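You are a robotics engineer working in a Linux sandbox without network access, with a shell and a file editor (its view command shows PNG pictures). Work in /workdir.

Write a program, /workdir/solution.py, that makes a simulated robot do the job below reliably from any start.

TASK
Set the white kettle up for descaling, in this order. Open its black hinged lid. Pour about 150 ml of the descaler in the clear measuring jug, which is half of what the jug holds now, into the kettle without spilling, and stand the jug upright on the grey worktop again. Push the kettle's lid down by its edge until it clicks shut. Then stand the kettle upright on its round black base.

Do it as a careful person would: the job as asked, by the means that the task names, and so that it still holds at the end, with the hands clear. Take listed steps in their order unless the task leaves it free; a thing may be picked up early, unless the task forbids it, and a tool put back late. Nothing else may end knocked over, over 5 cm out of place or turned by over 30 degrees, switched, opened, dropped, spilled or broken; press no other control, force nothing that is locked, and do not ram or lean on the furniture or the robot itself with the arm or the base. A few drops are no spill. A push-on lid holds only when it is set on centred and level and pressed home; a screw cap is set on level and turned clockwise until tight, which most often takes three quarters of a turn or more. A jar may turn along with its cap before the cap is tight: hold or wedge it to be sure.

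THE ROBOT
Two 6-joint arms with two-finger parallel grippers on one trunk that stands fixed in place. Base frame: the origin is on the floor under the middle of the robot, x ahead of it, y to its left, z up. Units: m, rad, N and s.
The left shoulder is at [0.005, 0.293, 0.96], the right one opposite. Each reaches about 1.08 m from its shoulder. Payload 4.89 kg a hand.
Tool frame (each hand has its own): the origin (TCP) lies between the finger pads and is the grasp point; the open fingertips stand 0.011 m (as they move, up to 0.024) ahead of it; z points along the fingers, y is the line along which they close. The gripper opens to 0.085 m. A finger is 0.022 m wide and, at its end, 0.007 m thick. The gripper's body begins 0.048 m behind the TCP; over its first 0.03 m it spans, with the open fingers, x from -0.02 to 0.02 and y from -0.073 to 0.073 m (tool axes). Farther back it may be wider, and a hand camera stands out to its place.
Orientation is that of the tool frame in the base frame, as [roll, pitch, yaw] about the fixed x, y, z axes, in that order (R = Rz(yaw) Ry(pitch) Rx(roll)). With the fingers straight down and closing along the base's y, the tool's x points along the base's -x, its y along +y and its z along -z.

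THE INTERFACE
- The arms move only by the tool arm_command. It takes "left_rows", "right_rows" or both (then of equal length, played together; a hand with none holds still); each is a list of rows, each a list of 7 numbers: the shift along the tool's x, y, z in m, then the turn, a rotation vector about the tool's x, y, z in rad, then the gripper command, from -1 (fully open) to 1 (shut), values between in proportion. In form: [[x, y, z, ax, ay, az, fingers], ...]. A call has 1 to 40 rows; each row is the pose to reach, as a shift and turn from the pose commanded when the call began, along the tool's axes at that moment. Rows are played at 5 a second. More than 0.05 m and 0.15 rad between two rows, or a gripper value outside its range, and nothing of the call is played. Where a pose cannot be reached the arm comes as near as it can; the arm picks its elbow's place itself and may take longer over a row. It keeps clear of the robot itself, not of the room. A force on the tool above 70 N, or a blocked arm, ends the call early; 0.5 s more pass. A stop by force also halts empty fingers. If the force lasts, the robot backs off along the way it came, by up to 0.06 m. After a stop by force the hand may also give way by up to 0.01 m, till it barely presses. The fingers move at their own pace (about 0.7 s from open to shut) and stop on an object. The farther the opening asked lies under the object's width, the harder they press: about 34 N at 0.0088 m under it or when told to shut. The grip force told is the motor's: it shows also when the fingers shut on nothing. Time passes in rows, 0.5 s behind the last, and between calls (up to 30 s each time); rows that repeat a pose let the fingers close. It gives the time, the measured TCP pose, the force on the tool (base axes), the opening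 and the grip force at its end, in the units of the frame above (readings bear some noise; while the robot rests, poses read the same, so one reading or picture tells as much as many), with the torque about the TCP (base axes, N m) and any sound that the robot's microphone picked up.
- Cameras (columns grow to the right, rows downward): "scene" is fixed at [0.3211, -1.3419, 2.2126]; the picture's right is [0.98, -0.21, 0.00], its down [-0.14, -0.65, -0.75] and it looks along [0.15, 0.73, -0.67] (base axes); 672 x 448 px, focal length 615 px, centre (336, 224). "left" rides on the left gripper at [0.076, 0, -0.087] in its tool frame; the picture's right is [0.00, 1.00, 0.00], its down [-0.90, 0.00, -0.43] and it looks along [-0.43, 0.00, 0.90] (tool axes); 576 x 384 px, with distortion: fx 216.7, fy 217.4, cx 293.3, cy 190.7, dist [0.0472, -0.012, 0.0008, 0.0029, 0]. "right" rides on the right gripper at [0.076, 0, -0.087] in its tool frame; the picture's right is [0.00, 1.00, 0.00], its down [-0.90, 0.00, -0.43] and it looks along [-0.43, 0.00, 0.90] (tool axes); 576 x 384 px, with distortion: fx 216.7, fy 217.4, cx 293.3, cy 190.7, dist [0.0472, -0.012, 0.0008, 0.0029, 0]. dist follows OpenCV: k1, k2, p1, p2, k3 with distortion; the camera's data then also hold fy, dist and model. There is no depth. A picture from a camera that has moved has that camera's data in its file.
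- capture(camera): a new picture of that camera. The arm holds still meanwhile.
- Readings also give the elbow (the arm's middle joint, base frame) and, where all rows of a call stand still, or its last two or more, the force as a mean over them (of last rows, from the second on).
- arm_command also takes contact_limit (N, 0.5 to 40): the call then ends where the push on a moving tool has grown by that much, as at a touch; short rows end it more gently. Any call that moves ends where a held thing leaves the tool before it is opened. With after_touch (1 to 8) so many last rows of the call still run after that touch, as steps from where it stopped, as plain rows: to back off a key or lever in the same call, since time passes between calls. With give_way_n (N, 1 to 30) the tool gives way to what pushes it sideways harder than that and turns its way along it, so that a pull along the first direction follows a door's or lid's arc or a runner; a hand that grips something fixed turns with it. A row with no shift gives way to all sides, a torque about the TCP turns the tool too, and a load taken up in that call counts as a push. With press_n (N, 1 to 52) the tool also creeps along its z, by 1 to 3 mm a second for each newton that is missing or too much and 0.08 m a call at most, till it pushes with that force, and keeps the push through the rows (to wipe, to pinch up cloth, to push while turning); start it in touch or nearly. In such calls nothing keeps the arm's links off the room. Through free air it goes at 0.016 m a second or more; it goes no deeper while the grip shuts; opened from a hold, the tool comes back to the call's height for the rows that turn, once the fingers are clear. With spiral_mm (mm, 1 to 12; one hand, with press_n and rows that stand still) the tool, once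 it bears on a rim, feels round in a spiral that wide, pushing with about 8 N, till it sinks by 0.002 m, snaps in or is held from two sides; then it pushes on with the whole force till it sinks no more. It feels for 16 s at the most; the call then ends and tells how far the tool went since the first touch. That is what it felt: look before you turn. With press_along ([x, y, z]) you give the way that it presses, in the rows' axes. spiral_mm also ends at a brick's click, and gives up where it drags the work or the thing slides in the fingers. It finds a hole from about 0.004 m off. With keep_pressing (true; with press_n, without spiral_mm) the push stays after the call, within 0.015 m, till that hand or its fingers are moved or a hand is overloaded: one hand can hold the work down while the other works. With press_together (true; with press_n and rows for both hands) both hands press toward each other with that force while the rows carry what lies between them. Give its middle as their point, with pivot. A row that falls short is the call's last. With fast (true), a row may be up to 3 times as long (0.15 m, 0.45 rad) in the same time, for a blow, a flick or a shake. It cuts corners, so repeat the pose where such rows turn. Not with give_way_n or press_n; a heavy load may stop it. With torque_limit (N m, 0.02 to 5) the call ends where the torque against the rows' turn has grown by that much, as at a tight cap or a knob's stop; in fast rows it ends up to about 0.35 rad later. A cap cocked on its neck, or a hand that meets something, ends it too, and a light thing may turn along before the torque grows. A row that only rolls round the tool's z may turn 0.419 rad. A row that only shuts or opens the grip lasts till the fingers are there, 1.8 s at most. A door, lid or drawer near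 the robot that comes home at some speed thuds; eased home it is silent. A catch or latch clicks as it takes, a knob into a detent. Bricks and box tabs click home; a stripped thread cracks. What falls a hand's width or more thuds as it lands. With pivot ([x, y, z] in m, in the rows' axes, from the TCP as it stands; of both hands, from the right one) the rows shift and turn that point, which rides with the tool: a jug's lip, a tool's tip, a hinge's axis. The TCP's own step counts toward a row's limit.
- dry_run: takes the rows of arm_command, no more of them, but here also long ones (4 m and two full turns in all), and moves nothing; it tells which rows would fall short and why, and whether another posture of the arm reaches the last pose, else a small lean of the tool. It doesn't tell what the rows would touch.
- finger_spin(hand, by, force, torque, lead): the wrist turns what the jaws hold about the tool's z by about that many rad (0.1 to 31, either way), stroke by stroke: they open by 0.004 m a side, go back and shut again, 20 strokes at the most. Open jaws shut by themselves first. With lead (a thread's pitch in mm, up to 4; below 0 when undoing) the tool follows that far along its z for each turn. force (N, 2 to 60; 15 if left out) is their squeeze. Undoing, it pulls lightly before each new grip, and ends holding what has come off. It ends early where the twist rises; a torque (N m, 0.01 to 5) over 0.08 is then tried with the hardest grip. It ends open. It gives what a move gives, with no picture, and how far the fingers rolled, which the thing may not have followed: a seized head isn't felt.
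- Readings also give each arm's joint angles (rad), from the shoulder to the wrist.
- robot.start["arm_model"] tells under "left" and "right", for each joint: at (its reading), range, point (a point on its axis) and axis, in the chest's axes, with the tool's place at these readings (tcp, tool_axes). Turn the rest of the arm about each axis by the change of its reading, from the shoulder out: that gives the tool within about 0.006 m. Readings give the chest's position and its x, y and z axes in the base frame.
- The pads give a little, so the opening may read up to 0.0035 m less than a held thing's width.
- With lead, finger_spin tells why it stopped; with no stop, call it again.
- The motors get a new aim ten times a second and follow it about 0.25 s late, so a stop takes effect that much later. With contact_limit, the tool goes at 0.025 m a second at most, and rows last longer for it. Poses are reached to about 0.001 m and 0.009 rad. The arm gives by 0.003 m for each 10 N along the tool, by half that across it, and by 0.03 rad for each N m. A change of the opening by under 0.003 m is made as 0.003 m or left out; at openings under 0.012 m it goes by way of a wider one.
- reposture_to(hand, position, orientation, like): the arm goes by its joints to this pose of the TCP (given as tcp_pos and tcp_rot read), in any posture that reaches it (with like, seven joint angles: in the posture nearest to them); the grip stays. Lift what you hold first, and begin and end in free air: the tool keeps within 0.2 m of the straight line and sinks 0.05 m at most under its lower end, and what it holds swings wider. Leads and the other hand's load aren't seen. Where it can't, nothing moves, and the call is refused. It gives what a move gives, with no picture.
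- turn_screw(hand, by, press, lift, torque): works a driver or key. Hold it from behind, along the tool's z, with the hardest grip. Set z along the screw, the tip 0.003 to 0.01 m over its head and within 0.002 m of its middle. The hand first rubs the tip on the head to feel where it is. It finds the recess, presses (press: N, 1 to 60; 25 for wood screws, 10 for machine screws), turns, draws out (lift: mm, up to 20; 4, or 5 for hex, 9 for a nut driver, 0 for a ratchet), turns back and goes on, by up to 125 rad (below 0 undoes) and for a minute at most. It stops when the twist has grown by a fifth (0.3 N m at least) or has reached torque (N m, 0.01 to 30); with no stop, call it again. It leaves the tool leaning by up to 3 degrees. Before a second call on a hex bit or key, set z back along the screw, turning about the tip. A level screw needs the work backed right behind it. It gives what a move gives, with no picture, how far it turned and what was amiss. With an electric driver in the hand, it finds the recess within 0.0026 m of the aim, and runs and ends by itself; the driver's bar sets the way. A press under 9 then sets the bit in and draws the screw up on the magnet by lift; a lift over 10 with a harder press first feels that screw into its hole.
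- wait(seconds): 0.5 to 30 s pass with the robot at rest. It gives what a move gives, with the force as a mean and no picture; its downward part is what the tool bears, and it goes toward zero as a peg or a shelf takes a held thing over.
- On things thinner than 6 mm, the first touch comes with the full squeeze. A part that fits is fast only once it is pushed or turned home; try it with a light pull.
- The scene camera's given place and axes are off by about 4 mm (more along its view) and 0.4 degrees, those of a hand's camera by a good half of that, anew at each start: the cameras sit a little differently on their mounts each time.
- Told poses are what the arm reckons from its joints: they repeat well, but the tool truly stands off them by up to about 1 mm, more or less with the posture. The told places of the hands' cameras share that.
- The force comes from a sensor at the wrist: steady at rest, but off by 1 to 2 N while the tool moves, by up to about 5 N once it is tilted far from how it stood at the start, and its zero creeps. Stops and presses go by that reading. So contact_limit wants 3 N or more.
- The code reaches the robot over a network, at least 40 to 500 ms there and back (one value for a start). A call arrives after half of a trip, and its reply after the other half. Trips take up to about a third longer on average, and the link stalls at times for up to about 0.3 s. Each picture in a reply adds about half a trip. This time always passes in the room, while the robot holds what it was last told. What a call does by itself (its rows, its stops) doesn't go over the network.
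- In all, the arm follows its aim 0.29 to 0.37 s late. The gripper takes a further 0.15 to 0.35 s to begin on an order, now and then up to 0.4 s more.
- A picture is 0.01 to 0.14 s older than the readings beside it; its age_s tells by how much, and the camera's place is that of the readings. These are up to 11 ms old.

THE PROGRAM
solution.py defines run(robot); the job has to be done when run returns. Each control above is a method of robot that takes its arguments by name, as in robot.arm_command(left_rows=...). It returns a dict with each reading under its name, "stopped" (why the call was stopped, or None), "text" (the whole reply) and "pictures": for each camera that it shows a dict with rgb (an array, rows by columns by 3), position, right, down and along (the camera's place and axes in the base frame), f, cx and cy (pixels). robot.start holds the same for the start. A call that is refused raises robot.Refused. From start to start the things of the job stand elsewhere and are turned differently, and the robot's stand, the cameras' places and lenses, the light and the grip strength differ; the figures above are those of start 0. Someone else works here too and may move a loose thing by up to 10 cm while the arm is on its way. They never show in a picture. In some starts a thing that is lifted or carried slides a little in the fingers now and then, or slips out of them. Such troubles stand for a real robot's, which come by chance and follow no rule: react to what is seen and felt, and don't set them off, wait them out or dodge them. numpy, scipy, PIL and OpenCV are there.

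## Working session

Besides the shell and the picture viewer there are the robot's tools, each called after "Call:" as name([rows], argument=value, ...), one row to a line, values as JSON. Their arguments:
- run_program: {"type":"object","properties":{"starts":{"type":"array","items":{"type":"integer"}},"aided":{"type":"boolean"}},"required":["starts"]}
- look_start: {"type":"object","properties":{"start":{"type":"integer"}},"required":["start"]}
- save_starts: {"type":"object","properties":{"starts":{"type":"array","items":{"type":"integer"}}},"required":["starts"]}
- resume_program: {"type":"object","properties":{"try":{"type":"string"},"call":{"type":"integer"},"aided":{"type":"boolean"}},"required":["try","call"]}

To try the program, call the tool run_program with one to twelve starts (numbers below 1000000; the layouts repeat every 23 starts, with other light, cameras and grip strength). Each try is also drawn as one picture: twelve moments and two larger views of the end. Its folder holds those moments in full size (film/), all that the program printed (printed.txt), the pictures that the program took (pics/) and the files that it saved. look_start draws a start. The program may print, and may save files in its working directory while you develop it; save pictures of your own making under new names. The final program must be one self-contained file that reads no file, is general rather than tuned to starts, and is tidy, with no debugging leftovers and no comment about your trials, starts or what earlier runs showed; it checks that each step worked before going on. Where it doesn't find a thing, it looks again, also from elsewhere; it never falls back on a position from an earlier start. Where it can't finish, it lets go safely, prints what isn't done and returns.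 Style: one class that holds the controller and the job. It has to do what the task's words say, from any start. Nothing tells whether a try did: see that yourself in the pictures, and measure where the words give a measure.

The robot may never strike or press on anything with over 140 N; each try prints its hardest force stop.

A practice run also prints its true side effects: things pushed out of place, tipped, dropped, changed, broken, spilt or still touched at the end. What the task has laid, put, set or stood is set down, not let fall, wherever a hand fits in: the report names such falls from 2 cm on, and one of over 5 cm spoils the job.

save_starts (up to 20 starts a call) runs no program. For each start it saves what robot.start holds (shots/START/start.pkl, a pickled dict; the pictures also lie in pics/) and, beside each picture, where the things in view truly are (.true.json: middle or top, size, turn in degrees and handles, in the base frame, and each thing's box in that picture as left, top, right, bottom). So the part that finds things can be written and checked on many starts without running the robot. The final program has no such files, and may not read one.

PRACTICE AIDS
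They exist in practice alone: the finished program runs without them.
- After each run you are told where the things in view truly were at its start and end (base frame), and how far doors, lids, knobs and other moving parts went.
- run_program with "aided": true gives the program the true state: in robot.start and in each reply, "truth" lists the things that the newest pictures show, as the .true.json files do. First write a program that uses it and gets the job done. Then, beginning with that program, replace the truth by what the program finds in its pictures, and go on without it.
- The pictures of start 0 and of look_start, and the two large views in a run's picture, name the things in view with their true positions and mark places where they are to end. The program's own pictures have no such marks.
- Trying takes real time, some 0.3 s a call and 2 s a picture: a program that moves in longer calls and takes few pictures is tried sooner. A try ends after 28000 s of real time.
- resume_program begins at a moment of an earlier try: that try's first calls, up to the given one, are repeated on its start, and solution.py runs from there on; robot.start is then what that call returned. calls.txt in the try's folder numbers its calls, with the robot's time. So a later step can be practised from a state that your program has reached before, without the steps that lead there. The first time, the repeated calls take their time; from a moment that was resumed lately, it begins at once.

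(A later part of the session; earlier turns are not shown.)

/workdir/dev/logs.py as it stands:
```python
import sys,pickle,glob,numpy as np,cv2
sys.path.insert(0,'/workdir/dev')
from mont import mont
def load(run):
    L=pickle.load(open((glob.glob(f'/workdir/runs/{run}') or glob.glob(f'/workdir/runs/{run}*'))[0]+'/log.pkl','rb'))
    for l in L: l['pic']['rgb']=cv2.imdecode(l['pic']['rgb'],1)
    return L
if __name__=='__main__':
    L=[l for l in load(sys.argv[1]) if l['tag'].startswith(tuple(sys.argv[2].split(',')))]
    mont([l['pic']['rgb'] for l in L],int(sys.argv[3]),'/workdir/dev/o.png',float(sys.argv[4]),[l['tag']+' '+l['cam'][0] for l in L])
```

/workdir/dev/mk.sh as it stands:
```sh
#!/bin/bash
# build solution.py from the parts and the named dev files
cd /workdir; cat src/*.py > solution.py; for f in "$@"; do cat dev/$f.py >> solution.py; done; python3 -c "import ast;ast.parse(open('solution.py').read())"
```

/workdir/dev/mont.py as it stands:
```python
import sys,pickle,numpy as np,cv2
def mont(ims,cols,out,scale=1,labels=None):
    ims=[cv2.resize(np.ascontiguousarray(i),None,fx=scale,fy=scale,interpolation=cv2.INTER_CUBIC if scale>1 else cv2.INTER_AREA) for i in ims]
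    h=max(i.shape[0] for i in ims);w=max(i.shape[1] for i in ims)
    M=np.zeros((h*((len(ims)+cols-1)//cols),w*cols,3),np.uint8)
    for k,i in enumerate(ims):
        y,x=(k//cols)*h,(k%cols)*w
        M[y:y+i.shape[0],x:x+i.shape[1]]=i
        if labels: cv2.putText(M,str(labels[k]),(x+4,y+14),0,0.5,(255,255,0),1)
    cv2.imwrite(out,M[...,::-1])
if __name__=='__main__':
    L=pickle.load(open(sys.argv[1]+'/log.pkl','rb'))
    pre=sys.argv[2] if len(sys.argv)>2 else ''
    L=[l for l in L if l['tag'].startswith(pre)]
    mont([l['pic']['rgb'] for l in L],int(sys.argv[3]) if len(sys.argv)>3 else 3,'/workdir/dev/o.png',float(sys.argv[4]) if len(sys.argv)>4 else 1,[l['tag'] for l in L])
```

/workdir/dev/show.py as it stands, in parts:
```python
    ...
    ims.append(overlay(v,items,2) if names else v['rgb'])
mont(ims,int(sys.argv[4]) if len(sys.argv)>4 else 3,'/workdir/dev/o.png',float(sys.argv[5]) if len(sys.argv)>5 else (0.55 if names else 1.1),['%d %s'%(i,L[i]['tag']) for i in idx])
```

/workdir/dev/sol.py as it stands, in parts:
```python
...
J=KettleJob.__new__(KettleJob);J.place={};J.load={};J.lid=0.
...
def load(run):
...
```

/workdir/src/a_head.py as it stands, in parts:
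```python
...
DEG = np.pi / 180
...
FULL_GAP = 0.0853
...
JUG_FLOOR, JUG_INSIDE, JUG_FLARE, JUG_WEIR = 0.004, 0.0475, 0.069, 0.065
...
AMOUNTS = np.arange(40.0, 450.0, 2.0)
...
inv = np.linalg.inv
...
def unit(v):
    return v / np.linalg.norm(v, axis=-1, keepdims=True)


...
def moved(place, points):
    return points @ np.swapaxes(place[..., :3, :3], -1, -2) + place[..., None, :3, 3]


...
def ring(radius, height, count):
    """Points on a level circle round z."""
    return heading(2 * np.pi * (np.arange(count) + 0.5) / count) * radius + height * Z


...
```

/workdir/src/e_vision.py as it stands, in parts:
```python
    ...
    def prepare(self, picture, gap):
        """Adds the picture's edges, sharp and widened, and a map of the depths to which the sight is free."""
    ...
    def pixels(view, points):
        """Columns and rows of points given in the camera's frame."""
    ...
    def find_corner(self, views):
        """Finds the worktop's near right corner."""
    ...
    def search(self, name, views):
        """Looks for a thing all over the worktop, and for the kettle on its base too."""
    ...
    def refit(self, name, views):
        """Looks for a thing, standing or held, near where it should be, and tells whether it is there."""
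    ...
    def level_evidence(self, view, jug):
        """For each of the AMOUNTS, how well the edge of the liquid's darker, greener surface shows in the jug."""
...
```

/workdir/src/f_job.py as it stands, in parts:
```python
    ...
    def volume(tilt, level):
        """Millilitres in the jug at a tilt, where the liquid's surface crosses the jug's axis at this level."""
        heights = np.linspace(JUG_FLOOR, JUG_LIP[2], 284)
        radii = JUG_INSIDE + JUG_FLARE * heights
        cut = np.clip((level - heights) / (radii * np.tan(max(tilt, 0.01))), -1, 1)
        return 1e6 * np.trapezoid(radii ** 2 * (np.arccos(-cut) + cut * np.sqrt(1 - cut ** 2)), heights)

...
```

Call:
run_program(starts=[1014,1015,1016,1017,1018,1019,1020,1021,1022,1023,1024,1025])

```text
start 1014: the program ran to its end; ended at 318 s after 145 calls; force stops 0; side effects: none; picture: runs/052_start1014/film.png
truly, at the start (base frame, m): kettle lid middle [0.414, -0.156, 1.109], turned to -0.0 degrees (shut 0.0, open 82.0); measuring jug middle [0.524, 0.18, 0.982], turned -113.0 degrees; kettle middle [0.412, -0.128, 1.008], turned 95.0 degrees; sink unit worktop top [0.649, -0.025, 0.91], turned -90.0 degrees; kettle base top [0.798, -0.191, 0.927], turned -100.0 degrees; kettle switch middle [0.506, -0.096, 0.932], turned to -0.0 degrees (shut 0.0, open 14.0)
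truly, at the end (base frame, m): kettle lid middle [0.795, -0.199, 1.125], turned to -0.0 degrees (shut 0.0, open 82.0); measuring jug middle [0.525, 0.18, 0.982], turned -114.0 degrees; kettle middle [0.785, -0.226, 1.024], turned -108.0 degrees; sink unit worktop top [0.649, -0.025, 0.91], turned -90.0 degrees
truly, parts that move: kettle lid turns from 0 (shut) to 82 (open) degrees: -0 at the start, -0 to 82 on the way, -0 at the end; kettle switch turns from 0 (shut) to 14 (open) degrees: -0 at the start, -0 to -0 on the way, 0 at the end; top sink unit drawer slides from 0 (shut) to 475 (open) mm: 0 at the start, 0 to 0 on the way, 0 at the end; second sink unit drawer slides from 0 (shut) to 475 (open) mm: 0 at the start, 0 to 0 on the way, 0 at the end; tap spout turns from 0 (shut) to 60 (open) degrees: 0 at the start, 0 to 0 on the way, 0 at the end; top left spares cabinet drawer slides from 0 (shut) to 117 (open) mm: 0 at the start, 0 to 0 on the way, 0 at the end; top middle spares cabinet drawer slides from 0 (shut) to 117 (open) mm: 0 at the start, 0 to 0 on the way, 0 at the end; middle left spares cabinet drawer slides from 0 (shut) to 117 (open) mm: 0 at the start, 0 to 0 on the way, 0 at the end
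Poured 158 ml of 306 ml.
Done.

start 1015: the program ran to its end; ended at 292 s after 142 calls; force stops 0; side effects: none; picture: runs/052_start1015/film.png
truly, at the start (base frame, m): kettle lid middle [0.545, -0.124, 1.109], turned to -0.0 degrees (shut 0.0, open 82.0); measuring jug middle [0.517, 0.132, 0.982], turned -90.0 degrees; kettle middle [0.537, -0.151, 1.008], turned -106.0 degrees; sink unit worktop top [0.699, -0.075, 0.91], turned -90.0 degrees; kettle base top [0.896, -0.208, 0.927], turned -93.0 degrees
truly, at the end (base frame, m): kettle lid middle [0.896, -0.212, 1.125], turned to -0.0 degrees (shut 0.0, open 82.0); measuring jug middle [0.516, 0.133, 0.982], turned -92.0 degrees; kettle middle [0.889, -0.239, 1.024], turned -105.0 degrees; sink unit worktop top [0.699, -0.075, 0.91], turned -90.0 degrees
truly, parts that move: kettle lid turns from 0 (shut) to 82 (open) degrees: -0 at the start, -0 to 82 on the way, -0 at the end; kettle switch turns from 0 (shut) to 14 (open) degrees: -0 at the start, -0 to -0 on the way, 0 at the end; top sink unit drawer slides from 0 (shut) to 475 (open) mm: 0 at the start, 0 to 0 on the way, 0 at the end; second sink unit drawer slides from 0 (shut) to 475 (open) mm: 0 at the start, 0 to 0 on the way, 0 at the end; tap spout turns from 0 (shut) to 60 (open) degrees: 0 at the start, 0 to 0 on the way, 0 at the end; top left spares cabinet drawer slides from 0 (shut) to 117 (open) mm: 0 at the start, 0 to 0 on the way, 0 at the end; middle left spares cabinet drawer slides from 0 (shut) to 117 (open) mm: 0 at the start, 0 to 0 on the way, 0 at the end; bottom left spares cabinet drawer slides from 0 (shut) to 117 (open) mm: 0 at the start, 0 to 0 on the way, 0 at the end
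Poured 150 ml of 300 ml.
Done.

start 1016: the program ran to its end; ended at 320 s after 136 calls; force stops 0; side effects: none; picture: runs/052_start1016/film.png
truly, at the start (base frame, m): kettle lid middle [0.476, -0.07, 1.109], turned to -0.0 degrees (shut 0.0, open 82.0); measuring jug middle [0.514, 0.159, 0.982], turned 3.0 degrees; kettle middle [0.504, -0.066, 1.008], turned 9.0 degrees; sink unit worktop top [0.649, 0.025, 0.91], turned -90.0 degrees; kettle base top [0.855, -0.024, 0.927], turned 134.0 degrees; kettle switch middle [0.542, -0.158, 0.932], turned to -0.0 degrees (shut 0.0, open 14.0)
truly, at the end (base frame, m): kettle lid middle [0.856, -0.024, 1.125], turned to -0.0 degrees (shut 0.0, open 82.0); measuring jug middle [0.513, 0.157, 0.982], turned 2.0 degrees; kettle middle [0.865, -0.05, 1.024], turned -69.0 degrees; sink unit worktop top [0.649, 0.025, 0.91], turned -90.0 degrees
truly, parts that move: kettle lid turns from 0 (shut) to 82 (open) degrees: -0 at the start, -0 to 82 on the way, -0 at the end; kettle switch turns from 0 (shut) to 14 (open) degrees: -0 at the start, -0 to -0 on the way, 0 at the end; top left spares cabinet drawer slides from 0 (shut) to 117 (open) mm: 0 at the start, 0 to 0 on the way, 0 at the end; top sink unit drawer slides from 0 (shut) to 475 (open) mm: 0 at the start, 0 to 0 on the way, 0 at the end; tap spout turns from 0 (shut) to 60 (open) degrees: 0 at the start, 0 to 0 on the way, 0 at the end; middle left spares cabinet drawer slides from 0 (shut) to 117 (open) mm: 0 at the start, 0 to 0 on the way, 0 at the end; bottom left spares cabinet drawer slides from 0 (shut) to 117 (open) mm: 0 at the start, 0 to 0 on the way, 0 at the end; top middle spares cabinet drawer slides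 from 0 (shut) to 117 (open) mm: 0 at the start, 0 to 0 on the way, 0 at the end
Poured 156 ml of 304 ml.
Done.

start 1017: the program ran to its end; ended at 255 s after 122 calls; force stops 0; side effects: none; picture: runs/052_start1017/film.png
truly, at the start (base frame, m): kettle lid middle [0.508, -0.227, 1.109], turned to -0.0 degrees (shut 0.0, open 82.0); measuring jug middle [0.479, 0.065, 0.982], turned 110.0 degrees; kettle middle [0.48, -0.231, 1.008], turned -171.0 degrees; sink unit worktop top [0.649, -0.075, 0.91], turned -90.0 degrees; kettle base top [0.829, -0.128, 0.927], turned -62.0 degrees; kettle switch middle [0.441, -0.139, 0.932], turned to -0.0 degrees (shut 0.0, open 14.0)
truly, at the end (base frame, m): kettle lid middle [0.827, -0.124, 1.125], turned to -0.0 degrees (shut 0.0, open 82.0); measuring jug middle [0.48, 0.066, 0.982], turned 111.0 degrees; kettle middle [0.799, -0.119, 1.024], turned 169.0 degrees; sink unit worktop top [0.649, -0.075, 0.91], turned -90.0 degrees
truly, parts that move: kettle lid turns from 0 (shut) to 82 (open) degrees: -0 at the start, -0 to 82 on the way, -0 at the end; kettle switch turns from 0 (shut) to 14 (open) degrees: -0 at the start, -0 to -0 on the way, 0 at the end; top sink unit drawer slides from 0 (shut) to 475 (open) mm: 0 at the start, 0 to 0 on the way, 0 at the end; top left spares cabinet drawer slides from 0 (shut) to 117 (open) mm: 0 at the start, 0 to 0 on the way, 0 at the end; tap spout turns from 0 (shut) to 60 (open) degrees: 0 at the start, 0 to 0 on the way, 0 at the end
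Poured 152 ml of 300 ml.
Done.

start 1018: the program ran to its end; ended at 290 s after 132 calls; force stops 0; side effects: none; picture: runs/052_start1018/film.png
truly, at the start (base frame, m): kettle lid middle [0.551, -0.11, 1.109], turned to -0.0 degrees (shut 0.0, open 82.0); measuring jug middle [0.447, 0.142, 0.982], turned -75.0 degrees; kettle middle [0.579, -0.108, 1.008], turned 5.0 degrees; sink unit worktop top [0.649, -0.075, 0.91], turned -90.0 degrees; kettle base top [0.838, -0.242, 0.927], turned -104.0 degrees
truly, at the end (base frame, m): kettle lid middle [0.837, -0.245, 1.125], turned to -0.0 degrees (shut 0.0, open 82.0); measuring jug middle [0.446, 0.141, 0.982], turned -76.0 degrees; kettle middle [0.825, -0.27, 1.024], turned -114.0 degrees; sink unit worktop top [0.649, -0.075, 0.91], turned -90.0 degrees
truly, parts that move: kettle lid turns from 0 (shut) to 82 (open) degrees: -0 at the start, -0 to 82 on the way, -0 at the end; kettle switch turns from 0 (shut) to 14 (open) degrees: -0 at the start, -0 to -0 on the way, 0 at the end; top sink unit drawer slides from 0 (shut) to 475 (open) mm: 0 at the start, 0 to 0 on the way, 0 at the end; top left spares cabinet drawer slides from 0 (shut) to 117 (open) mm: 0 at the start, 0 to 0 on the way, 0 at the end; middle left spares cabinet drawer slides from 0 (shut) to 117 (open) mm: 0 at the start, 0 to 0 on the way, 0 at the end; bottom left spares cabinet drawer slides from 0 (shut) to 117 (open) mm: 0 at the start, 0 to 0 on the way, 0 at the end; top middle spares cabinet drawer slides from 0 (shut) to 117 (open) mm: 0 at the start, 0 to 0 on the way, 0 at the end
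Poured 148 ml of 296 ml.
Done.

start 1019: the program ran to its end; ended at 282 s after 130 calls; force stops 0; side effects: none; picture: runs/052_start1019/film.png
truly, at the start (base frame, m): kettle lid middle [0.43, -0.189, 1.109], turned to -0.0 degrees (shut 0.0, open 82.0); measuring jug middle [0.45, 0.258, 0.982], turned 116.0 degrees; kettle middle [0.426, -0.161, 1.008], turned 99.0 degrees; sink unit worktop top [0.649, 0.025, 0.91], turned -90.0 degrees; kettle base top [0.856, -0.039, 0.927], turned 90.0 degrees
truly, at the end (base frame, m): kettle lid middle [0.858, -0.042, 1.125], turned to -0.0 degrees (shut 0.0, open 82.0); measuring jug middle [0.449, 0.257, 0.982], turned 115.0 degrees; kettle middle [0.863, -0.07, 1.024], turned -80.0 degrees; sink unit worktop top [0.649, 0.025, 0.91], turned -90.0 degrees
truly, parts that move: kettle lid turns from 0 (shut) to 82 (open) degrees: -0 at the start, -0 to 81.8 on the way, -0 at the end; kettle switch turns from 0 (shut) to 14 (open) degrees: -0 at the start, -0 to -0 on the way, 0 at the end; top sink unit drawer slides from 0 (shut) to 475 (open) mm: 0 at the start, 0 to 0 on the way, 0 at the end; second sink unit drawer slides from 0 (shut) to 475 (open) mm: 0 at the start, 0 to 0 on the way, 0 at the end; tap spout turns from 0 (shut) to 60 (open) degrees: 0 at the start, 0 to 0 on the way, 0 at the end; tap lever turns from 0 (shut) to 40 (open) degrees: -0 at the start, -0 to -0 on the way, -0 at the end; top left spares cabinet drawer slides from 0 (shut) to 117 (open) mm: 0 at the start, 0 to 0 on the way, 0 at the end; middle left spares cabinet drawer slides from 0 (shut) to 117 (open) mm: 0 at the start, 0 to 0 on the way, 0 at the end
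Poured 156 ml of 308 ml.
Done.

start 1020: the program ran to its end; ended at 283 s after 135 calls; force stops 0; side effects: none; picture: runs/052_start1020/film.png
truly, at the start (base frame, m): kettle lid middle [0.481, -0.108, 1.109], turned to -0.0 degrees (shut 0.0, open 82.0); measuring jug middle [0.547, 0.115, 0.982], turned 96.0 degrees; kettle middle [0.458, -0.122, 1.008], turned -147.0 degrees; sink unit worktop top [0.649, -0.025, 0.91], turned -90.0 degrees; kettle base top [0.802, -0.14, 0.927], turned -84.0 degrees; kettle switch middle [0.385, -0.054, 0.932], turned to -0.0 degrees (shut 0.0, open 14.0)
truly, at the end (base frame, m): kettle lid middle [0.802, -0.144, 1.125], turned to -0.0 degrees (shut 0.0, open 82.0); measuring jug middle [0.546, 0.115, 0.982], turned 96.0 degrees; kettle middle [0.793, -0.171, 1.024], turned -107.0 degrees; sink unit worktop top [0.649, -0.025, 0.91], turned -90.0 degrees
truly, parts that move: kettle lid turns from 0 (shut) to 82 (open) degrees: -0 at the start, -0 to 82 on the way, -0 at the end; kettle switch turns from 0 (shut) to 14 (open) degrees: -0 at the start, -0 to -0 on the way, 0 at the end; top sink unit drawer slides from 0 (shut) to 475 (open) mm: 0 at the start, 0 to 0 on the way, 0 at the end; tap spout turns from 0 (shut) to 60 (open) degrees: 0 at the start, 0 to 0 on the way, 0 at the end; top left spares cabinet drawer slides from 0 (shut) to 117 (open) mm: 0 at the start, 0 to 0 on the way, 0 at the end; middle left spares cabinet drawer slides from 0 (shut) to 117 (open) mm: 0 at the start, 0 to 0 on the way, 0 at the end; bottom left spares cabinet drawer slides from 0 (shut) to 117 (open) mm: 0 at the start, 0 to 0 on the way, 0 at the end; top middle spares cabinet drawer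 slides from 0 (shut) to 117 (open) mm: 0 at the start, 0 to 0 on the way, 0 at the end
Poured 150 ml of 300 ml.
Done.

start 1021: the program ran to its end; ended at 311 s after 134 calls; force stops 0; side effects: none; picture: runs/052_start1021/film.png
truly, at the start (base frame, m): kettle lid middle [0.456, -0.076, 1.109], turned to -0.0 degrees (shut 0.0, open 82.0); measuring jug middle [0.535, 0.136, 0.982], turned -77.0 degrees; kettle middle [0.459, -0.103, 1.008], turned -83.0 degrees; sink unit worktop top [0.649, -0.025, 0.91], turned -90.0 degrees; kettle base top [0.848, -0.114, 0.927], turned -102.0 degrees; kettle switch middle [0.366, -0.139, 0.932], turned to -0.0 degrees (shut 0.0, open 14.0)
truly, at the end (base frame, m): kettle lid middle [0.848, -0.117, 1.125], turned to -0.0 degrees (shut 0.0, open 82.0); measuring jug middle [0.524, 0.138, 0.982], turned -125.0 degrees; kettle middle [0.851, -0.145, 1.024], turned -82.0 degrees; sink unit worktop top [0.649, -0.025, 0.91], turned -90.0 degrees
truly, parts that move: kettle lid turns from 0 (shut) to 82 (open) degrees: -0 at the start, -0 to 82 on the way, -0 at the end; kettle switch turns from 0 (shut) to 14 (open) degrees: -0 at the start, -0 to -0 on the way, 0 at the end; top left spares cabinet drawer slides from 0 (shut) to 117 (open) mm: 0 at the start, 0 to 0 on the way, 0 at the end; top sink unit drawer slides from 0 (shut) to 475 (open) mm: 0 at the start, 0 to 0 on the way, 0 at the end; middle left spares cabinet drawer slides from 0 (shut) to 117 (open) mm: 0 at the start, 0 to 0 on the way, 0 at the end; bottom left spares cabinet drawer slides from 0 (shut) to 117 (open) mm: 0 at the start, 0 to 0 on the way, 0 at the end; middle middle spares cabinet drawer slides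 from 0 (shut) to 117 (open) mm: 0 at the start, 0 to 0 on the way, 0 at the end; middle right spares cabinet drawer slides from 0 (shut) to 117 (open) mm: 0 at the start, 0 to 0 on the way, 0 at the end
Poured 146 ml of 302 ml.
Done.

start 1022: the program ran to its end; ended at 310 s after 136 calls; force stops 0; side effects: none; picture: runs/052_start1022/film.png
truly, at the start (base frame, m): kettle lid middle [0.413, -0.184, 1.109], turned to -0.0 degrees (shut 0.0, open 82.0); measuring jug middle [0.445, 0.18, 0.982], turned 159.0 degrees; kettle middle [0.429, -0.16, 1.008], turned 58.0 degrees; sink unit worktop top [0.649, -0.025, 0.91], turned -90.0 degrees; kettle base top [0.793, -0.092, 0.928], turned 167.0 degrees; kettle switch middle [0.523, -0.191, 0.932], turned to -0.0 degrees (shut 0.0, open 14.0)
truly, at the end (base frame, m): kettle lid middle [0.797, -0.089, 1.125], turned to -0.0 degrees (shut 0.0, open 82.0); measuring jug middle [0.445, 0.18, 0.982], turned 158.0 degrees; kettle middle [0.81, -0.113, 1.024], turned -60.0 degrees; sink unit worktop top [0.649, -0.025, 0.91], turned -90.0 degrees
truly, parts that move: kettle lid turns from 0 (shut) to 82 (open) degrees: -0 at the start, -0 to 82 on the way, -0 at the end; kettle switch turns from 0 (shut) to 14 (open) degrees: -0 at the start, -0 to -0 on the way, 0 at the end; top sink unit drawer slides from 0 (shut) to 475 (open) mm: 0 at the start, 0 to 0 on the way, 0 at the end; tap spout turns from 0 (shut) to 60 (open) degrees: 0 at the start, 0 to 0 on the way, 0 at the end; top left spares cabinet drawer slides from 0 (shut) to 117 (open) mm: 0 at the start, 0 to 0 on the way, 0 at the end; middle left spares cabinet drawer slides from 0 (shut) to 117 (open) mm: 0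 at the start, 0 to 0 on the way, 0 at the end; bottom left spares cabinet drawer slides from 0 (shut) to 117 (open) mm: 0 at the start, 0 to 0 on the way, 0 at the end; top middle spares cabinet drawer slides from 0 (shut) to 117 (open) mm: 0 at the start, 0 to 0 on the way, 0 at the end
Poured 158 ml of 314 ml.
Done.

start 1023: the program ran to its end; ended at 365 s after 137 calls; force stops 0; side effects: none; picture: runs/052_start1023/film.png
truly, at the start (base frame, m): kettle lid middle [0.438, -0.094, 1.109], turned to -0.0 degrees (shut 0.0, open 82.0); measuring jug middle [0.459, 0.248, 0.982], turned 99.0 degrees; kettle middle [0.461, -0.109, 1.008], turned -33.0 degrees; sink unit worktop top [0.649, 0.025, 0.91], turned -90.0 degrees; kettle base top [0.84, -0.179, 0.927], turned -108.0 degrees; kettle switch middle [0.429, -0.203, 0.932], turned to -0.0 degrees (shut 0.0, open 14.0)
truly, at the end (base frame, m): kettle lid middle [0.836, -0.176, 1.125], turned to -0.0 degrees (shut 0.0, open 82.0); measuring jug middle [0.459, 0.247, 0.982], turned 102.0 degrees; kettle middle [0.809, -0.169, 1.024], turned 166.0 degrees; sink unit worktop top [0.649, 0.025, 0.91], turned -90.0 degrees
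truly, parts that move: kettle lid turns from 0 (shut) to 82 (open) degrees: -0 at the start, -0 to 82 on the way, -0 at the end; kettle switch turns from 0 (shut) to 14 (open) degrees: -0 at the start, -0 to -0 on the way, 0 at the end; tap spout turns from 0 (shut) to 60 (open) degrees: 0 at the start, 0 to 0 on the way, 0 at the end; tap lever turns from 0 (shut) to 40 (open) degrees: -0 at the start, -0 to -0 on the way, -0 at the end; top sink unit drawer slides from 0 (shut) to 475 (open) mm: 0 at the start, 0 to 0 on the way, 0 at the end; top left spares cabinet drawer slides from 0 (shut) to 117 (open) mm: 0 at the start, 0 to 0 on the way, 0 at the end; middle left spares cabinet drawer slides from 0 (shut) to 117 (open) mm: 0 at the start, 0 to 0 on the way, 0 at the end; top middle spares cabinet drawer slides from 0 (shut) to 117 (open) mm: 0 at the start, 0 to 0 on the way, 0 at the end
Poured 158 ml of 304 ml.
Done.

start 1024: the program ran to its end; ended at 280 s after 123 calls; force stops 0; side effects: none; picture: runs/052_start1024/film.png
truly, at the start (base frame, m): kettle lid middle [0.547, -0.055, 1.109], turned to -0.0 degrees (shut 0.0, open 82.0); measuring jug middle [0.451, 0.16, 0.982], turned 154.0 degrees; kettle middle [0.52, -0.051, 1.008], turned 172.0 degrees; sink unit worktop top [0.649, -0.025, 0.91], turned -90.0 degrees; kettle base top [0.828, -0.115, 0.927], turned 158.0 degrees
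truly, at the end (base frame, m): kettle lid middle [0.827, -0.119, 1.125], turned to -0.0 degrees (shut 0.0, open 82.0); measuring jug middle [0.451, 0.16, 0.982], turned 155.0 degrees; kettle middle [0.817, -0.146, 1.024], turned -109.0 degrees; sink unit worktop top [0.649, -0.025, 0.91], turned -90.0 degrees
truly, parts that move: kettle lid turns from 0 (shut) to 82 (open) degrees: -0 at the start, -0 to 82 on the way, -0 at the end; kettle switch turns from 0 (shut) to 14 (open) degrees: -0 at the start, -0 to -0 on the way, 0 at the end; top sink unit drawer slides from 0 (shut) to 475 (open) mm: 0 at the start, 0 to 0 on the way, 0 at the end; tap spout turns from 0 (shut) to 60 (open) degrees: 0 at the start, 0 to 0 on the way, 0 at the end; tap lever turns from 0 (shut) to 40 (open) degrees: -0 at the start, -0 to -0 on the way, -0 at the end; second sink unit drawer slides from 0 (shut) to 475 (open) mm: 0 at the start, 0 to 0 on the way, 0 at the end; top left spares cabinet drawer slides from 0 (shut) to 117 (open) mm: 0 at the start, 0 to 0 on the way, 0 at the end; middle left spares cabinet drawer slides from 0 (shut) to 117 (open) mm: 0 at the start, 0 to 0 on the way, 0 at the end
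Poured 144 ml of 304 ml.
Done.

start 1025: the program ran to its end; ended at 336 s after 136 calls; force stops 0; side effects: none; picture: runs/052_start1025/film.png
truly, at the start (base frame, m): kettle lid middle [0.436, -0.038, 1.109], turned to -0.0 degrees (shut 0.0, open 82.0); measuring jug middle [0.431, 0.192, 0.982], turned -23.0 degrees; kettle middle [0.464, -0.039, 1.008], turned -1.0 degrees; sink unit worktop top [0.649, -0.025, 0.91], turned -90.0 degrees; kettle base top [0.85, -0.078, 0.927], turned 11.0 degrees; kettle switch middle [0.487, -0.136, 0.932], turned to -0.0 degrees (shut 0.0, open 14.0)
truly, at the end (base frame, m): kettle lid middle [0.866, -0.058, 1.128], turned to -0.0 degrees (shut 0.0, open 82.0); kettle middle [0.875, -0.088, 1.028], turned -77.0 degrees; sink unit worktop top [0.649, -0.025, 0.91], turned -90.0 degrees
truly, parts that move: kettle lid turns from 0 (shut) to 82 (open) degrees: -0 at the start, -0 to 81.8 on the way, -0 at the end; kettle switch turns from 0 (shut) to 14 (open) degrees: -0 at the start, -0 to -0 on the way, 0 at the end; top sink unit drawer slides from 0 (shut) to 475 (open) mm: 0 at the start, 0 to 0 on the way, 0 at the end; second sink unit drawer slides from 0 (shut) to 475 (open) mm: 0 at the start, 0 to 0 on the way, 0 at the end; tap spout turns from 0 (shut) to 60 (open) degrees: 0 at the start, 0 to 0 on the way, 0 at the end; tap lever turns from 0 (shut) to 40 (open) degrees: -0 at the start, -0 to -0 on the way, -0 at the end; top left spares cabinet drawer slides from 0 (shut) to 117 (open) mm: 0 at the start, 0 to 0 on the way, 0 at the end; middle left spares cabinet drawer slides from 0 (shut) to 117 (open) mm: 0 at the start, 0 to 0 on the way, 0 at the end
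Poured 150 ml of 302 ml.
Done.
```

```bash
cd /workdir; cat > dev/ends.py <<'E'
import sys,glob,cv2,numpy as np
ims=[]
for r in sorted(glob.glob('/workdir/runs/%s*'%sys.argv[1])):
    im=cv2.imread(sorted(glob.glob(r+'/film/*.png'))[-1]);h,w=im.shape[:2]
    im=cv2.resize(im[int(.2*h):int(.85*h),int(.1*w):int(.75*w)],(480,320),interpolation=cv2.INTER_CUBIC)
    im=(255*(im/255)**0.75).astype(np.uint8);cv2.putText(im,r.split('start')[-1],(5,20),0,0.7,(0,255,255),2);ims.append(im)
while len(ims)%4: ims.append(0*ims[0])
cv2.imwrite('/workdir/dev/o.png',np.vstack([np.hstack(ims[i:i+4]) for i in range(0,len(ims),4)]))
E
python3 dev/ends.py 052; python3 -c "
import cv2;print(cv2.imread('/workdir/runs/052_start1014/film/00_0s.png').shape)"; ls runs/052_start1014/pics/*.png | sed 's/.*\///' | tr '\n' ' '
```

```text
(400, 640, 3)
000_left.png 000_right.png 000_scene.png 004_right.png 008_left.png 012_right.png 016_right.png 026_right.png 028_right.png 039_right.png 042_right.png 045_right.png 049_right.png 053_left.png 055_right.png 056_left.png 059_right.png 060_left.png 063_right.png 066_right.png 070_right.png 071_left.png 075_right.png 078_right.png 082_right.png 085_right.png 086_left.png 090_right.png 094_right.png 097_right.png 100_right.png 104_right.png 106_right.png 116_right.png 120_right.png 129_right.png 134_left.png 141_right.png 142_left.png 144_right.png 145_left.png 148_right.png 149_left.png 151_right.png 152_left.png 154_right.png 155_left.png 157_right.png 159_left.png 161_right.png 162_left.png 164_right.png 165_left.png 172_right.png 173_left.png 
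```

View /workdir/dev/o.png

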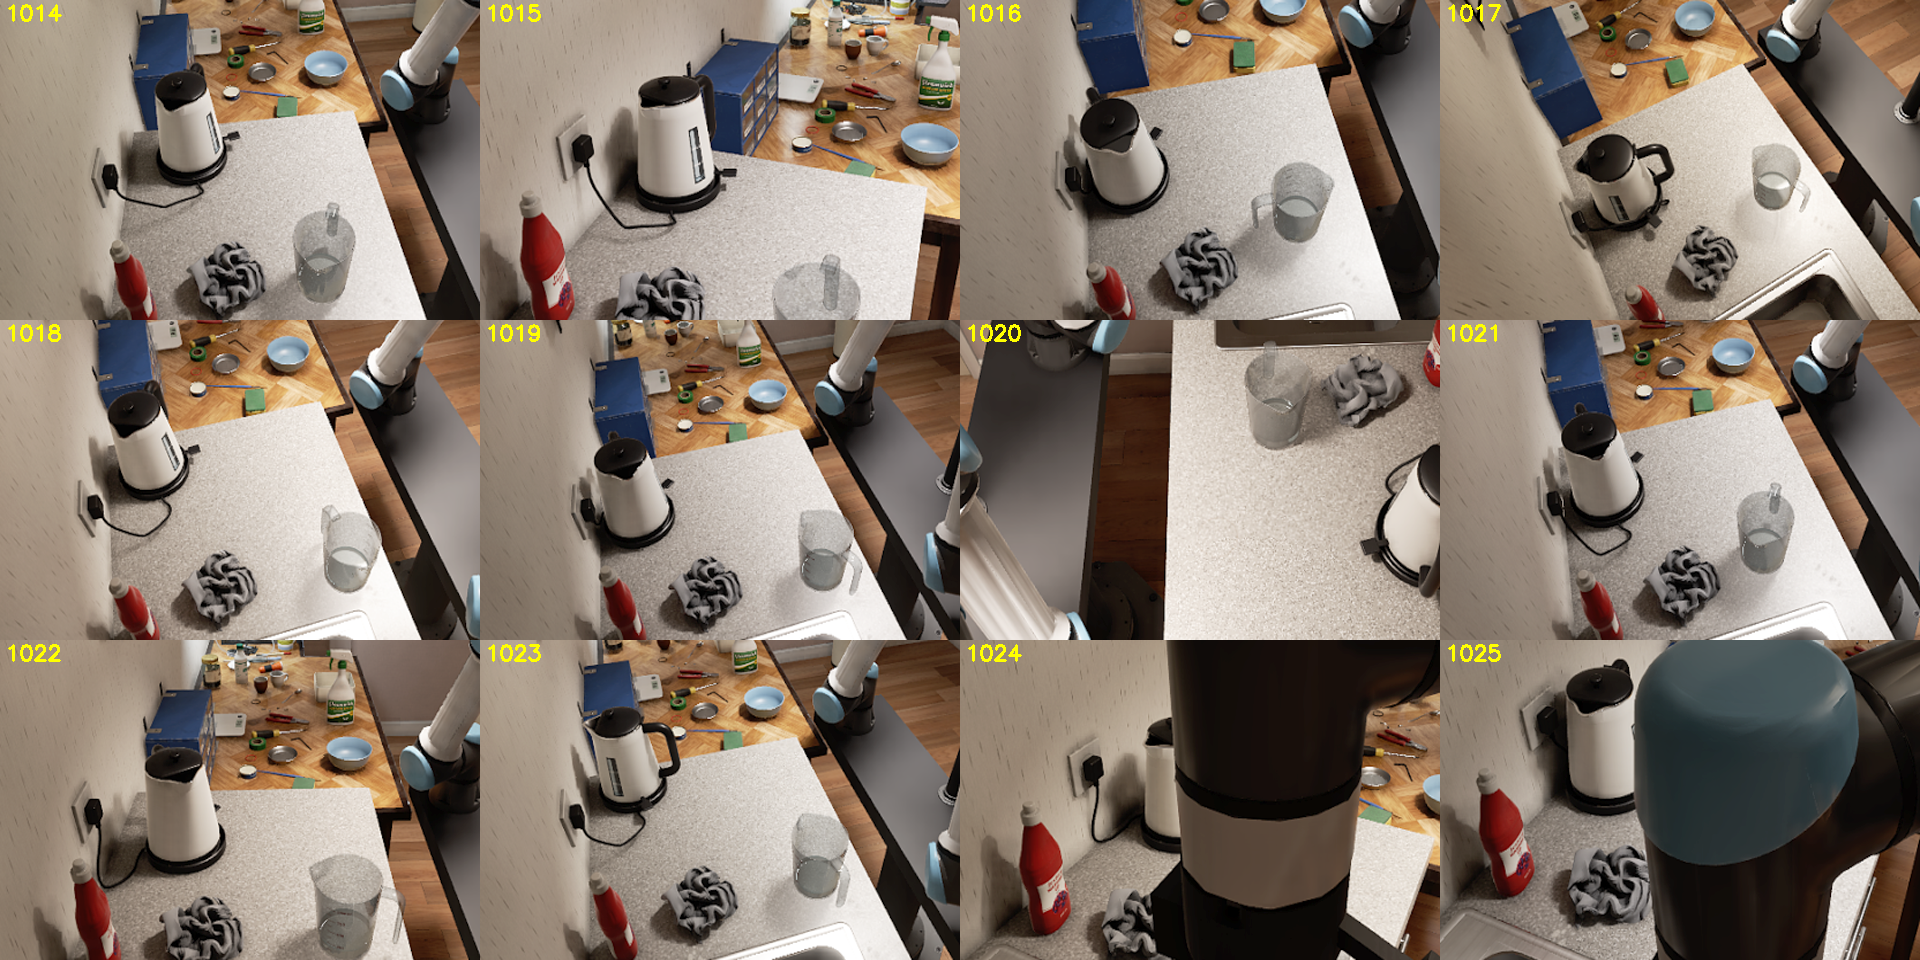

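```bash
cd /workdir; cat > dev/levels.py <<'E'
import sys;sys.path.insert(0,'/workdir/dev')
from sol import *
import json
def pic(f):
    p=json.load(open(f[:-3]+'json'));p['rgb']=cv2.imread(f)[...,::-1].copy();return p
def level(ml):
    L=np.linspace(0,0.1,101);return np.interp(ml,[J.volume(0,l) for l in L],L)
ims=[];labels=[]
for r in sorted(glob.glob('/workdir/runs/%s*'%sys.argv[1]))[-int(sys.argv[2]):]:
    F=[f for f in sorted(glob.glob(r+'/pics/*_[lr]*.png')) if not f.split('/')[-1].startswith('000')]
    J.place={};J.load={};J.lid=0.;J.corner=None;V=[J.prepare(pic(f),FULL_GAP) for f in F[:3]];J.find_corner(V);J.search('kettle',V);J.search('jug',V);jug=J.place['jug'];got=[]
    for f in F[3:]:
        p=json.load(open(f[:-3]+'json'));d=jug[:3,3]+0.06*Z-p['position'];n=np.linalg.norm(d)
        if 0.25<n<0.35 and np.arccos(unit(d)@unit(np.array(p['along'])))<20*DEG and min(abs(np.arcsin(-d[2]/n)/DEG-e) for e in(55,70))<4:
            v=J.prepare(pic(f),FULL_GAP);J.place={'jug':jug}
            if J.refit('jug',[v]): got.append((v,J.place['jug']))
    for (v,T),ml in zip(got[:1]+got[-1:],(300,150)):
        e=J.level_evidence(v,T);h=level(ml);S=4
        P=moved(inv(v['camera'])@T,np.vstack([ring(JUG_INSIDE+JUG_FLARE*h,h,16),[[0,0,0.03]]]));u,w=J.pixels(v,P)
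        im=cv2.resize(v['rgb'],None,fx=S,fy=S,interpolation=cv2.INTER_CUBIC)
        x,y=int(np.clip(u[-1]*S-190,0,im.shape[1]-380)),int(np.clip(w[-1]*S-190,0,im.shape[0]-380));im=im[y:y+380,x:x+380].astype(float)
        lo,hi=np.percentile(im,[2,99]);im=np.ascontiguousarray((np.clip((im-lo)/(hi-lo),0,1)*255).astype(np.uint8))
        for a,b in zip(u[:-1],w[:-1]): cv2.circle(im,(int((a+.5)*S-x),int((b+.5)*S-y)),2,(255,0,255),-1)
        ims.append(im);labels.append('%s ring %d best %d'%(r.split('start')[-1],ml,AMOUNTS[e.argmax()]))
print(labels);mont(ims,6,'/workdir/dev/o.png',0.85,labels)
E
python3 dev/levels.py 052 12
```

```text
['1014 ring 300 best 326', '1014 ring 150 best 178', '1015 ring 300 best 302', '1015 ring 150 best 156', '1016 ring 300 best 306', '1016 ring 150 best 160', '1017 ring 300 best 290', '1017 ring 150 best 142', '1018 ring 300 best 282', '1018 ring 150 best 136', '1019 ring 300 best 298', '1019 ring 150 best 118', '1020 ring 300 best 288', '1020 ring 150 best 136', '1021 ring 300 best 304', '1021 ring 150 best 134', '1022 ring 300 best 296', '1022 ring 150 best 152', '1023 ring 300 best 274', '1023 ring 150 best 160', '1024 ring 300 best 298', '1024 ring 150 best 152', '1025 ring 300 best 302', '1025 ring 150 best 168']
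```

View /workdir/dev/o.png

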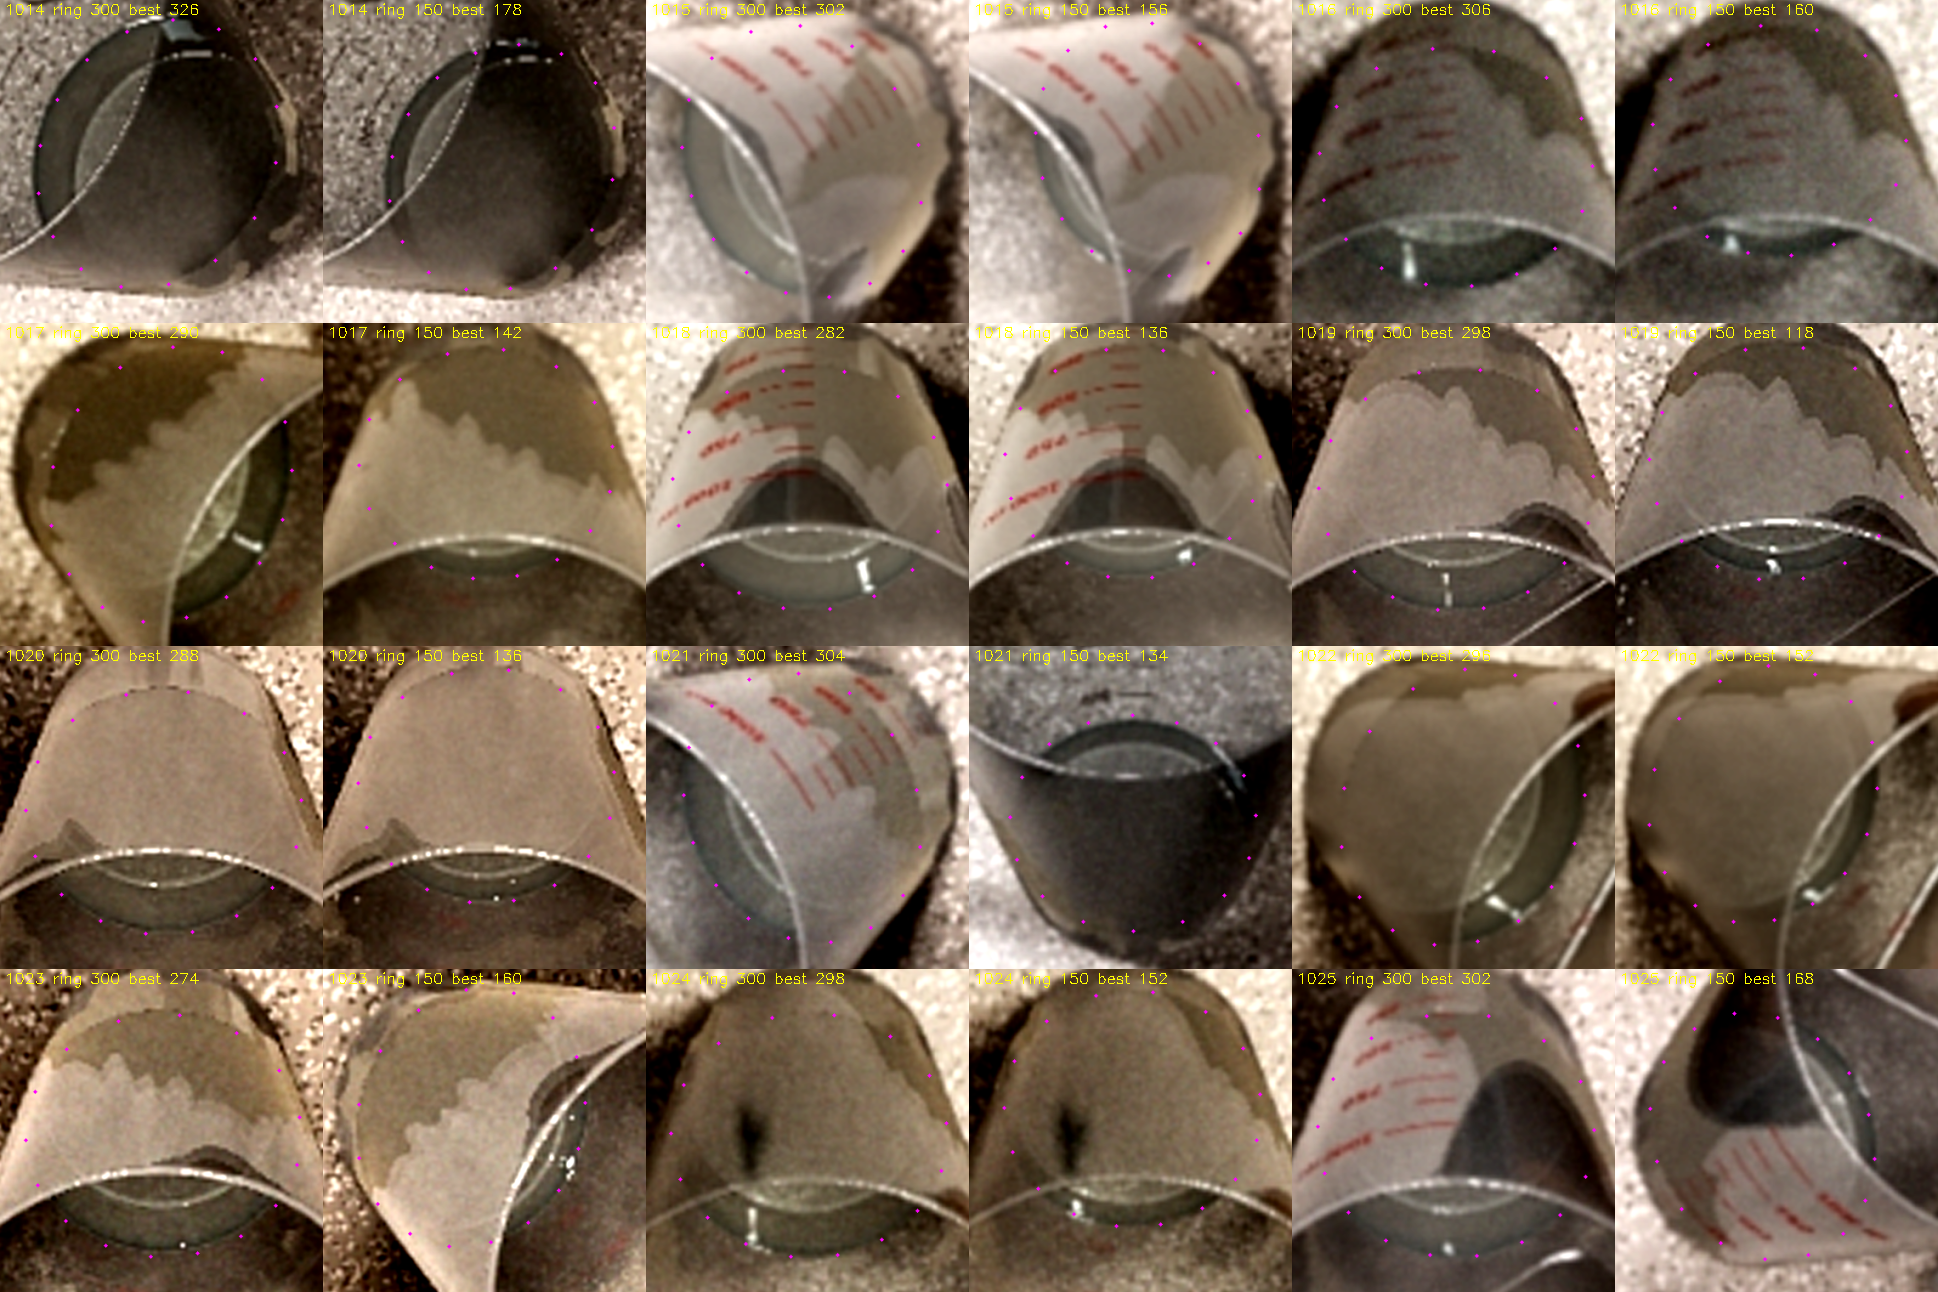

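```bash
cd /workdir; cp solution.py /tmp/solution_052.py; cat dev/dump.py; dev/mk.sh aid dump
```

```text
DUMP=True
```

Call:
run_program(starts=[1019,1021,1023], aided=true)

```text
start 1019: the program ran to its end; ended at 329 s after 144 calls; force stops 0; side effects: measuring jug tipped; spilled 151 ml or g; measuring jug is still touched; something was spilt; picture: runs/053_start1019/film.png
truly, at the start (base frame, m): kettle lid middle [0.43, -0.189, 1.109], turned to -0.0 degrees (shut 0.0, open 82.0); measuring jug middle [0.45, 0.258, 0.982], turned 116.0 degrees; kettle middle [0.426, -0.161, 1.008], turned 99.0 degrees; sink unit worktop top [0.649, 0.025, 0.91], turned -90.0 degrees; kettle base top [0.856, -0.039, 0.927], turned 90.0 degrees
truly, at the end (base frame, m): kettle lid middle [0.858, -0.043, 1.125], turned to -0.0 degrees (shut 0.0, open 82.0); measuring jug middle [0.565, 0.0, 1.252], turned 172.0 degrees; kettle middle [0.862, -0.07, 1.024], turned -80.0 degrees; sink unit worktop top [0.649, 0.025, 0.91], turned -90.0 degrees
truly, parts that move: kettle lid turns from 0 (shut) to 82 (open) degrees: -0 at the start, -0 to 82 on the way, -0 at the end; kettle switch turns from 0 (shut) to 14 (open) degrees: -0 at the start, -0 to -0 on the way, 0 at the end; top sink unit drawer slides from 0 (shut) to 475 (open) mm: 0 at the start, 0 to 0 on the way, 0 at the end; second sink unit drawer slides from 0 (shut) to 475 (open) mm: 0 at the start, 0 to 0 on the way, 0 at the end; tap spout turns from 0 (shut) to 60 (open) degrees: 0 at the start, 0 to 0 on the way, 0 at the end; tap lever turns from 0 (shut) to 40 (open) degrees: -0 at the start, -0 to -0 on the way, -0 at the end; top left spares cabinet drawer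 slides from 0 (shut) to 117 (open) mm: 0 at the start, 0 to 0 on the way, 0 at the end; middle left spares cabinet drawer slides from 0 (shut) to 117 (open) mm: 0 at the start, 0 to 0 on the way, 0 at the end
Poured 150 ml of 304 ml.
Done.

start 1021: the program ran to its end; ended at 356 s after 144 calls; force stops 0; side effects: measuring jug tipped; spilled 158 ml or g; measuring jug is still touched; something was spilt; picture: runs/053_start1021/film.png
truly, at the start (base frame, m): kettle lid middle [0.456, -0.076, 1.109], turned to -0.0 degrees (shut 0.0, open 82.0); measuring jug middle [0.535, 0.136, 0.982], turned -77.0 degrees; kettle middle [0.459, -0.103, 1.008], turned -83.0 degrees; sink unit worktop top [0.649, -0.025, 0.91], turned -90.0 degrees; kettle base top [0.848, -0.114, 0.927], turned -102.0 degrees; kettle switch middle [0.366, -0.139, 0.932], turned to -0.0 degrees (shut 0.0, open 14.0)
truly, at the end (base frame, m): kettle lid middle [0.848, -0.114, 1.125], turned to -0.0 degrees (shut 0.0, open 82.0); measuring jug middle [0.531, 0.056, 1.252], turned -148.0 degrees; kettle middle [0.851, -0.142, 1.024], turned -83.0 degrees; sink unit worktop top [0.649, -0.025, 0.91], turned -90.0 degrees
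truly, parts that move: kettle lid turns from 0 (shut) to 82 (open) degrees: -0 at the start, -0 to 82 on the way, -0 at the end; kettle switch turns from 0 (shut) to 14 (open) degrees: -0 at the start, -0 to -0 on the way, 0 at the end; top left spares cabinet drawer slides from 0 (shut) to 117 (open) mm: 0 at the start, 0 to 0 on the way, 0 at the end; top sink unit drawer slides from 0 (shut) to 475 (open) mm: 0 at the start, 0 to 0 on the way, 0 at the end; middle left spares cabinet drawer slides from 0 (shut) to 117 (open) mm: 0 at the start, 0 to 0 on the way, 0 at the end; bottom left spares cabinet drawer slides from 0 (shut) to 117 (open) mm: 0 at the start, 0 to 0 on the way, 0 at the end; top middle spares cabinet drawer slides from 0 (shut) to 117 (open) mm: 0 at the start, 0 to 0 on the way, 0 at the end; middle middle spares cabinet drawer slides from 0 (shut) to 117 (open) mm: 0 at the start, 0 to 0 on the way, 0 at the end
Poured 150 ml of 310 ml.
Done.

start 1023: the program ran to its end; ended at 404 s after 145 calls; force stops 0; side effects: measuring jug tipped; spilled 146 ml or g; measuring jug is still touched; something was spilt; picture: runs/053_start1023/film.png
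truly, at the start (base frame, m): kettle lid middle [0.438, -0.094, 1.109], turned to -0.0 degrees (shut 0.0, open 82.0); measuring jug middle [0.459, 0.248, 0.982], turned 99.0 degrees; kettle middle [0.461, -0.109, 1.008], turned -33.0 degrees; sink unit worktop top [0.649, 0.025, 0.91], turned -90.0 degrees; kettle base top [0.84, -0.179, 0.927], turned -108.0 degrees; kettle switch middle [0.429, -0.203, 0.932], turned to -0.0 degrees (shut 0.0, open 14.0)
truly, at the end (base frame, m): kettle lid middle [0.837, -0.174, 1.125], turned to -0.0 degrees (shut 0.0, open 82.0); measuring jug middle [0.563, -0.001, 1.251], turned -156.0 degrees; kettle middle [0.81, -0.167, 1.024], turned 167.0 degrees; sink unit worktop top [0.649, 0.025, 0.91], turned -90.0 degrees; kettle base top [0.84, -0.179, 0.927], turned -108.0 degrees
truly, parts that move: kettle lid turns from 0 (shut) to 82 (open) degrees: -0 at the start, -0 to 82 on the way, -0 at the end; kettle switch turns from 0 (shut) to 14 (open) degrees: -0 at the start, -0 to -0 on the way, 0 at the end; tap spout turns from 0 (shut) to 60 (open) degrees: 0 at the start, 0 to 0 on the way, 0 at the end; tap lever turns from 0 (shut) to 40 (open) degrees: -0 at the start, -0 to -0 on the way, -0 at the end; top sink unit drawer slides from 0 (shut) to 475 (open) mm: 0 at the start, 0 to 0 on the way, 0 at the end; top left spares cabinet drawer slides from 0 (shut) to 117 (open) mm: 0 at the start, 0 to 0 on the way, 0 at the end; middle left spares cabinet drawer slides from 0 (shut) to 117 (open) mm: 0 at the start, 0 to 0 on the way, 0 at the end; top middle spares cabinet drawer slides from 0 (shut) to 117 (open) mm: 0 at the start, 0 to 0 on the way, 0 at the end
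Poured 152 ml of 302 ml.
Done.
```

```bash
cd /workdir; dev/mk.sh; cmp solution.py /tmp/solution_052.py && echo same
```

```text
same
```

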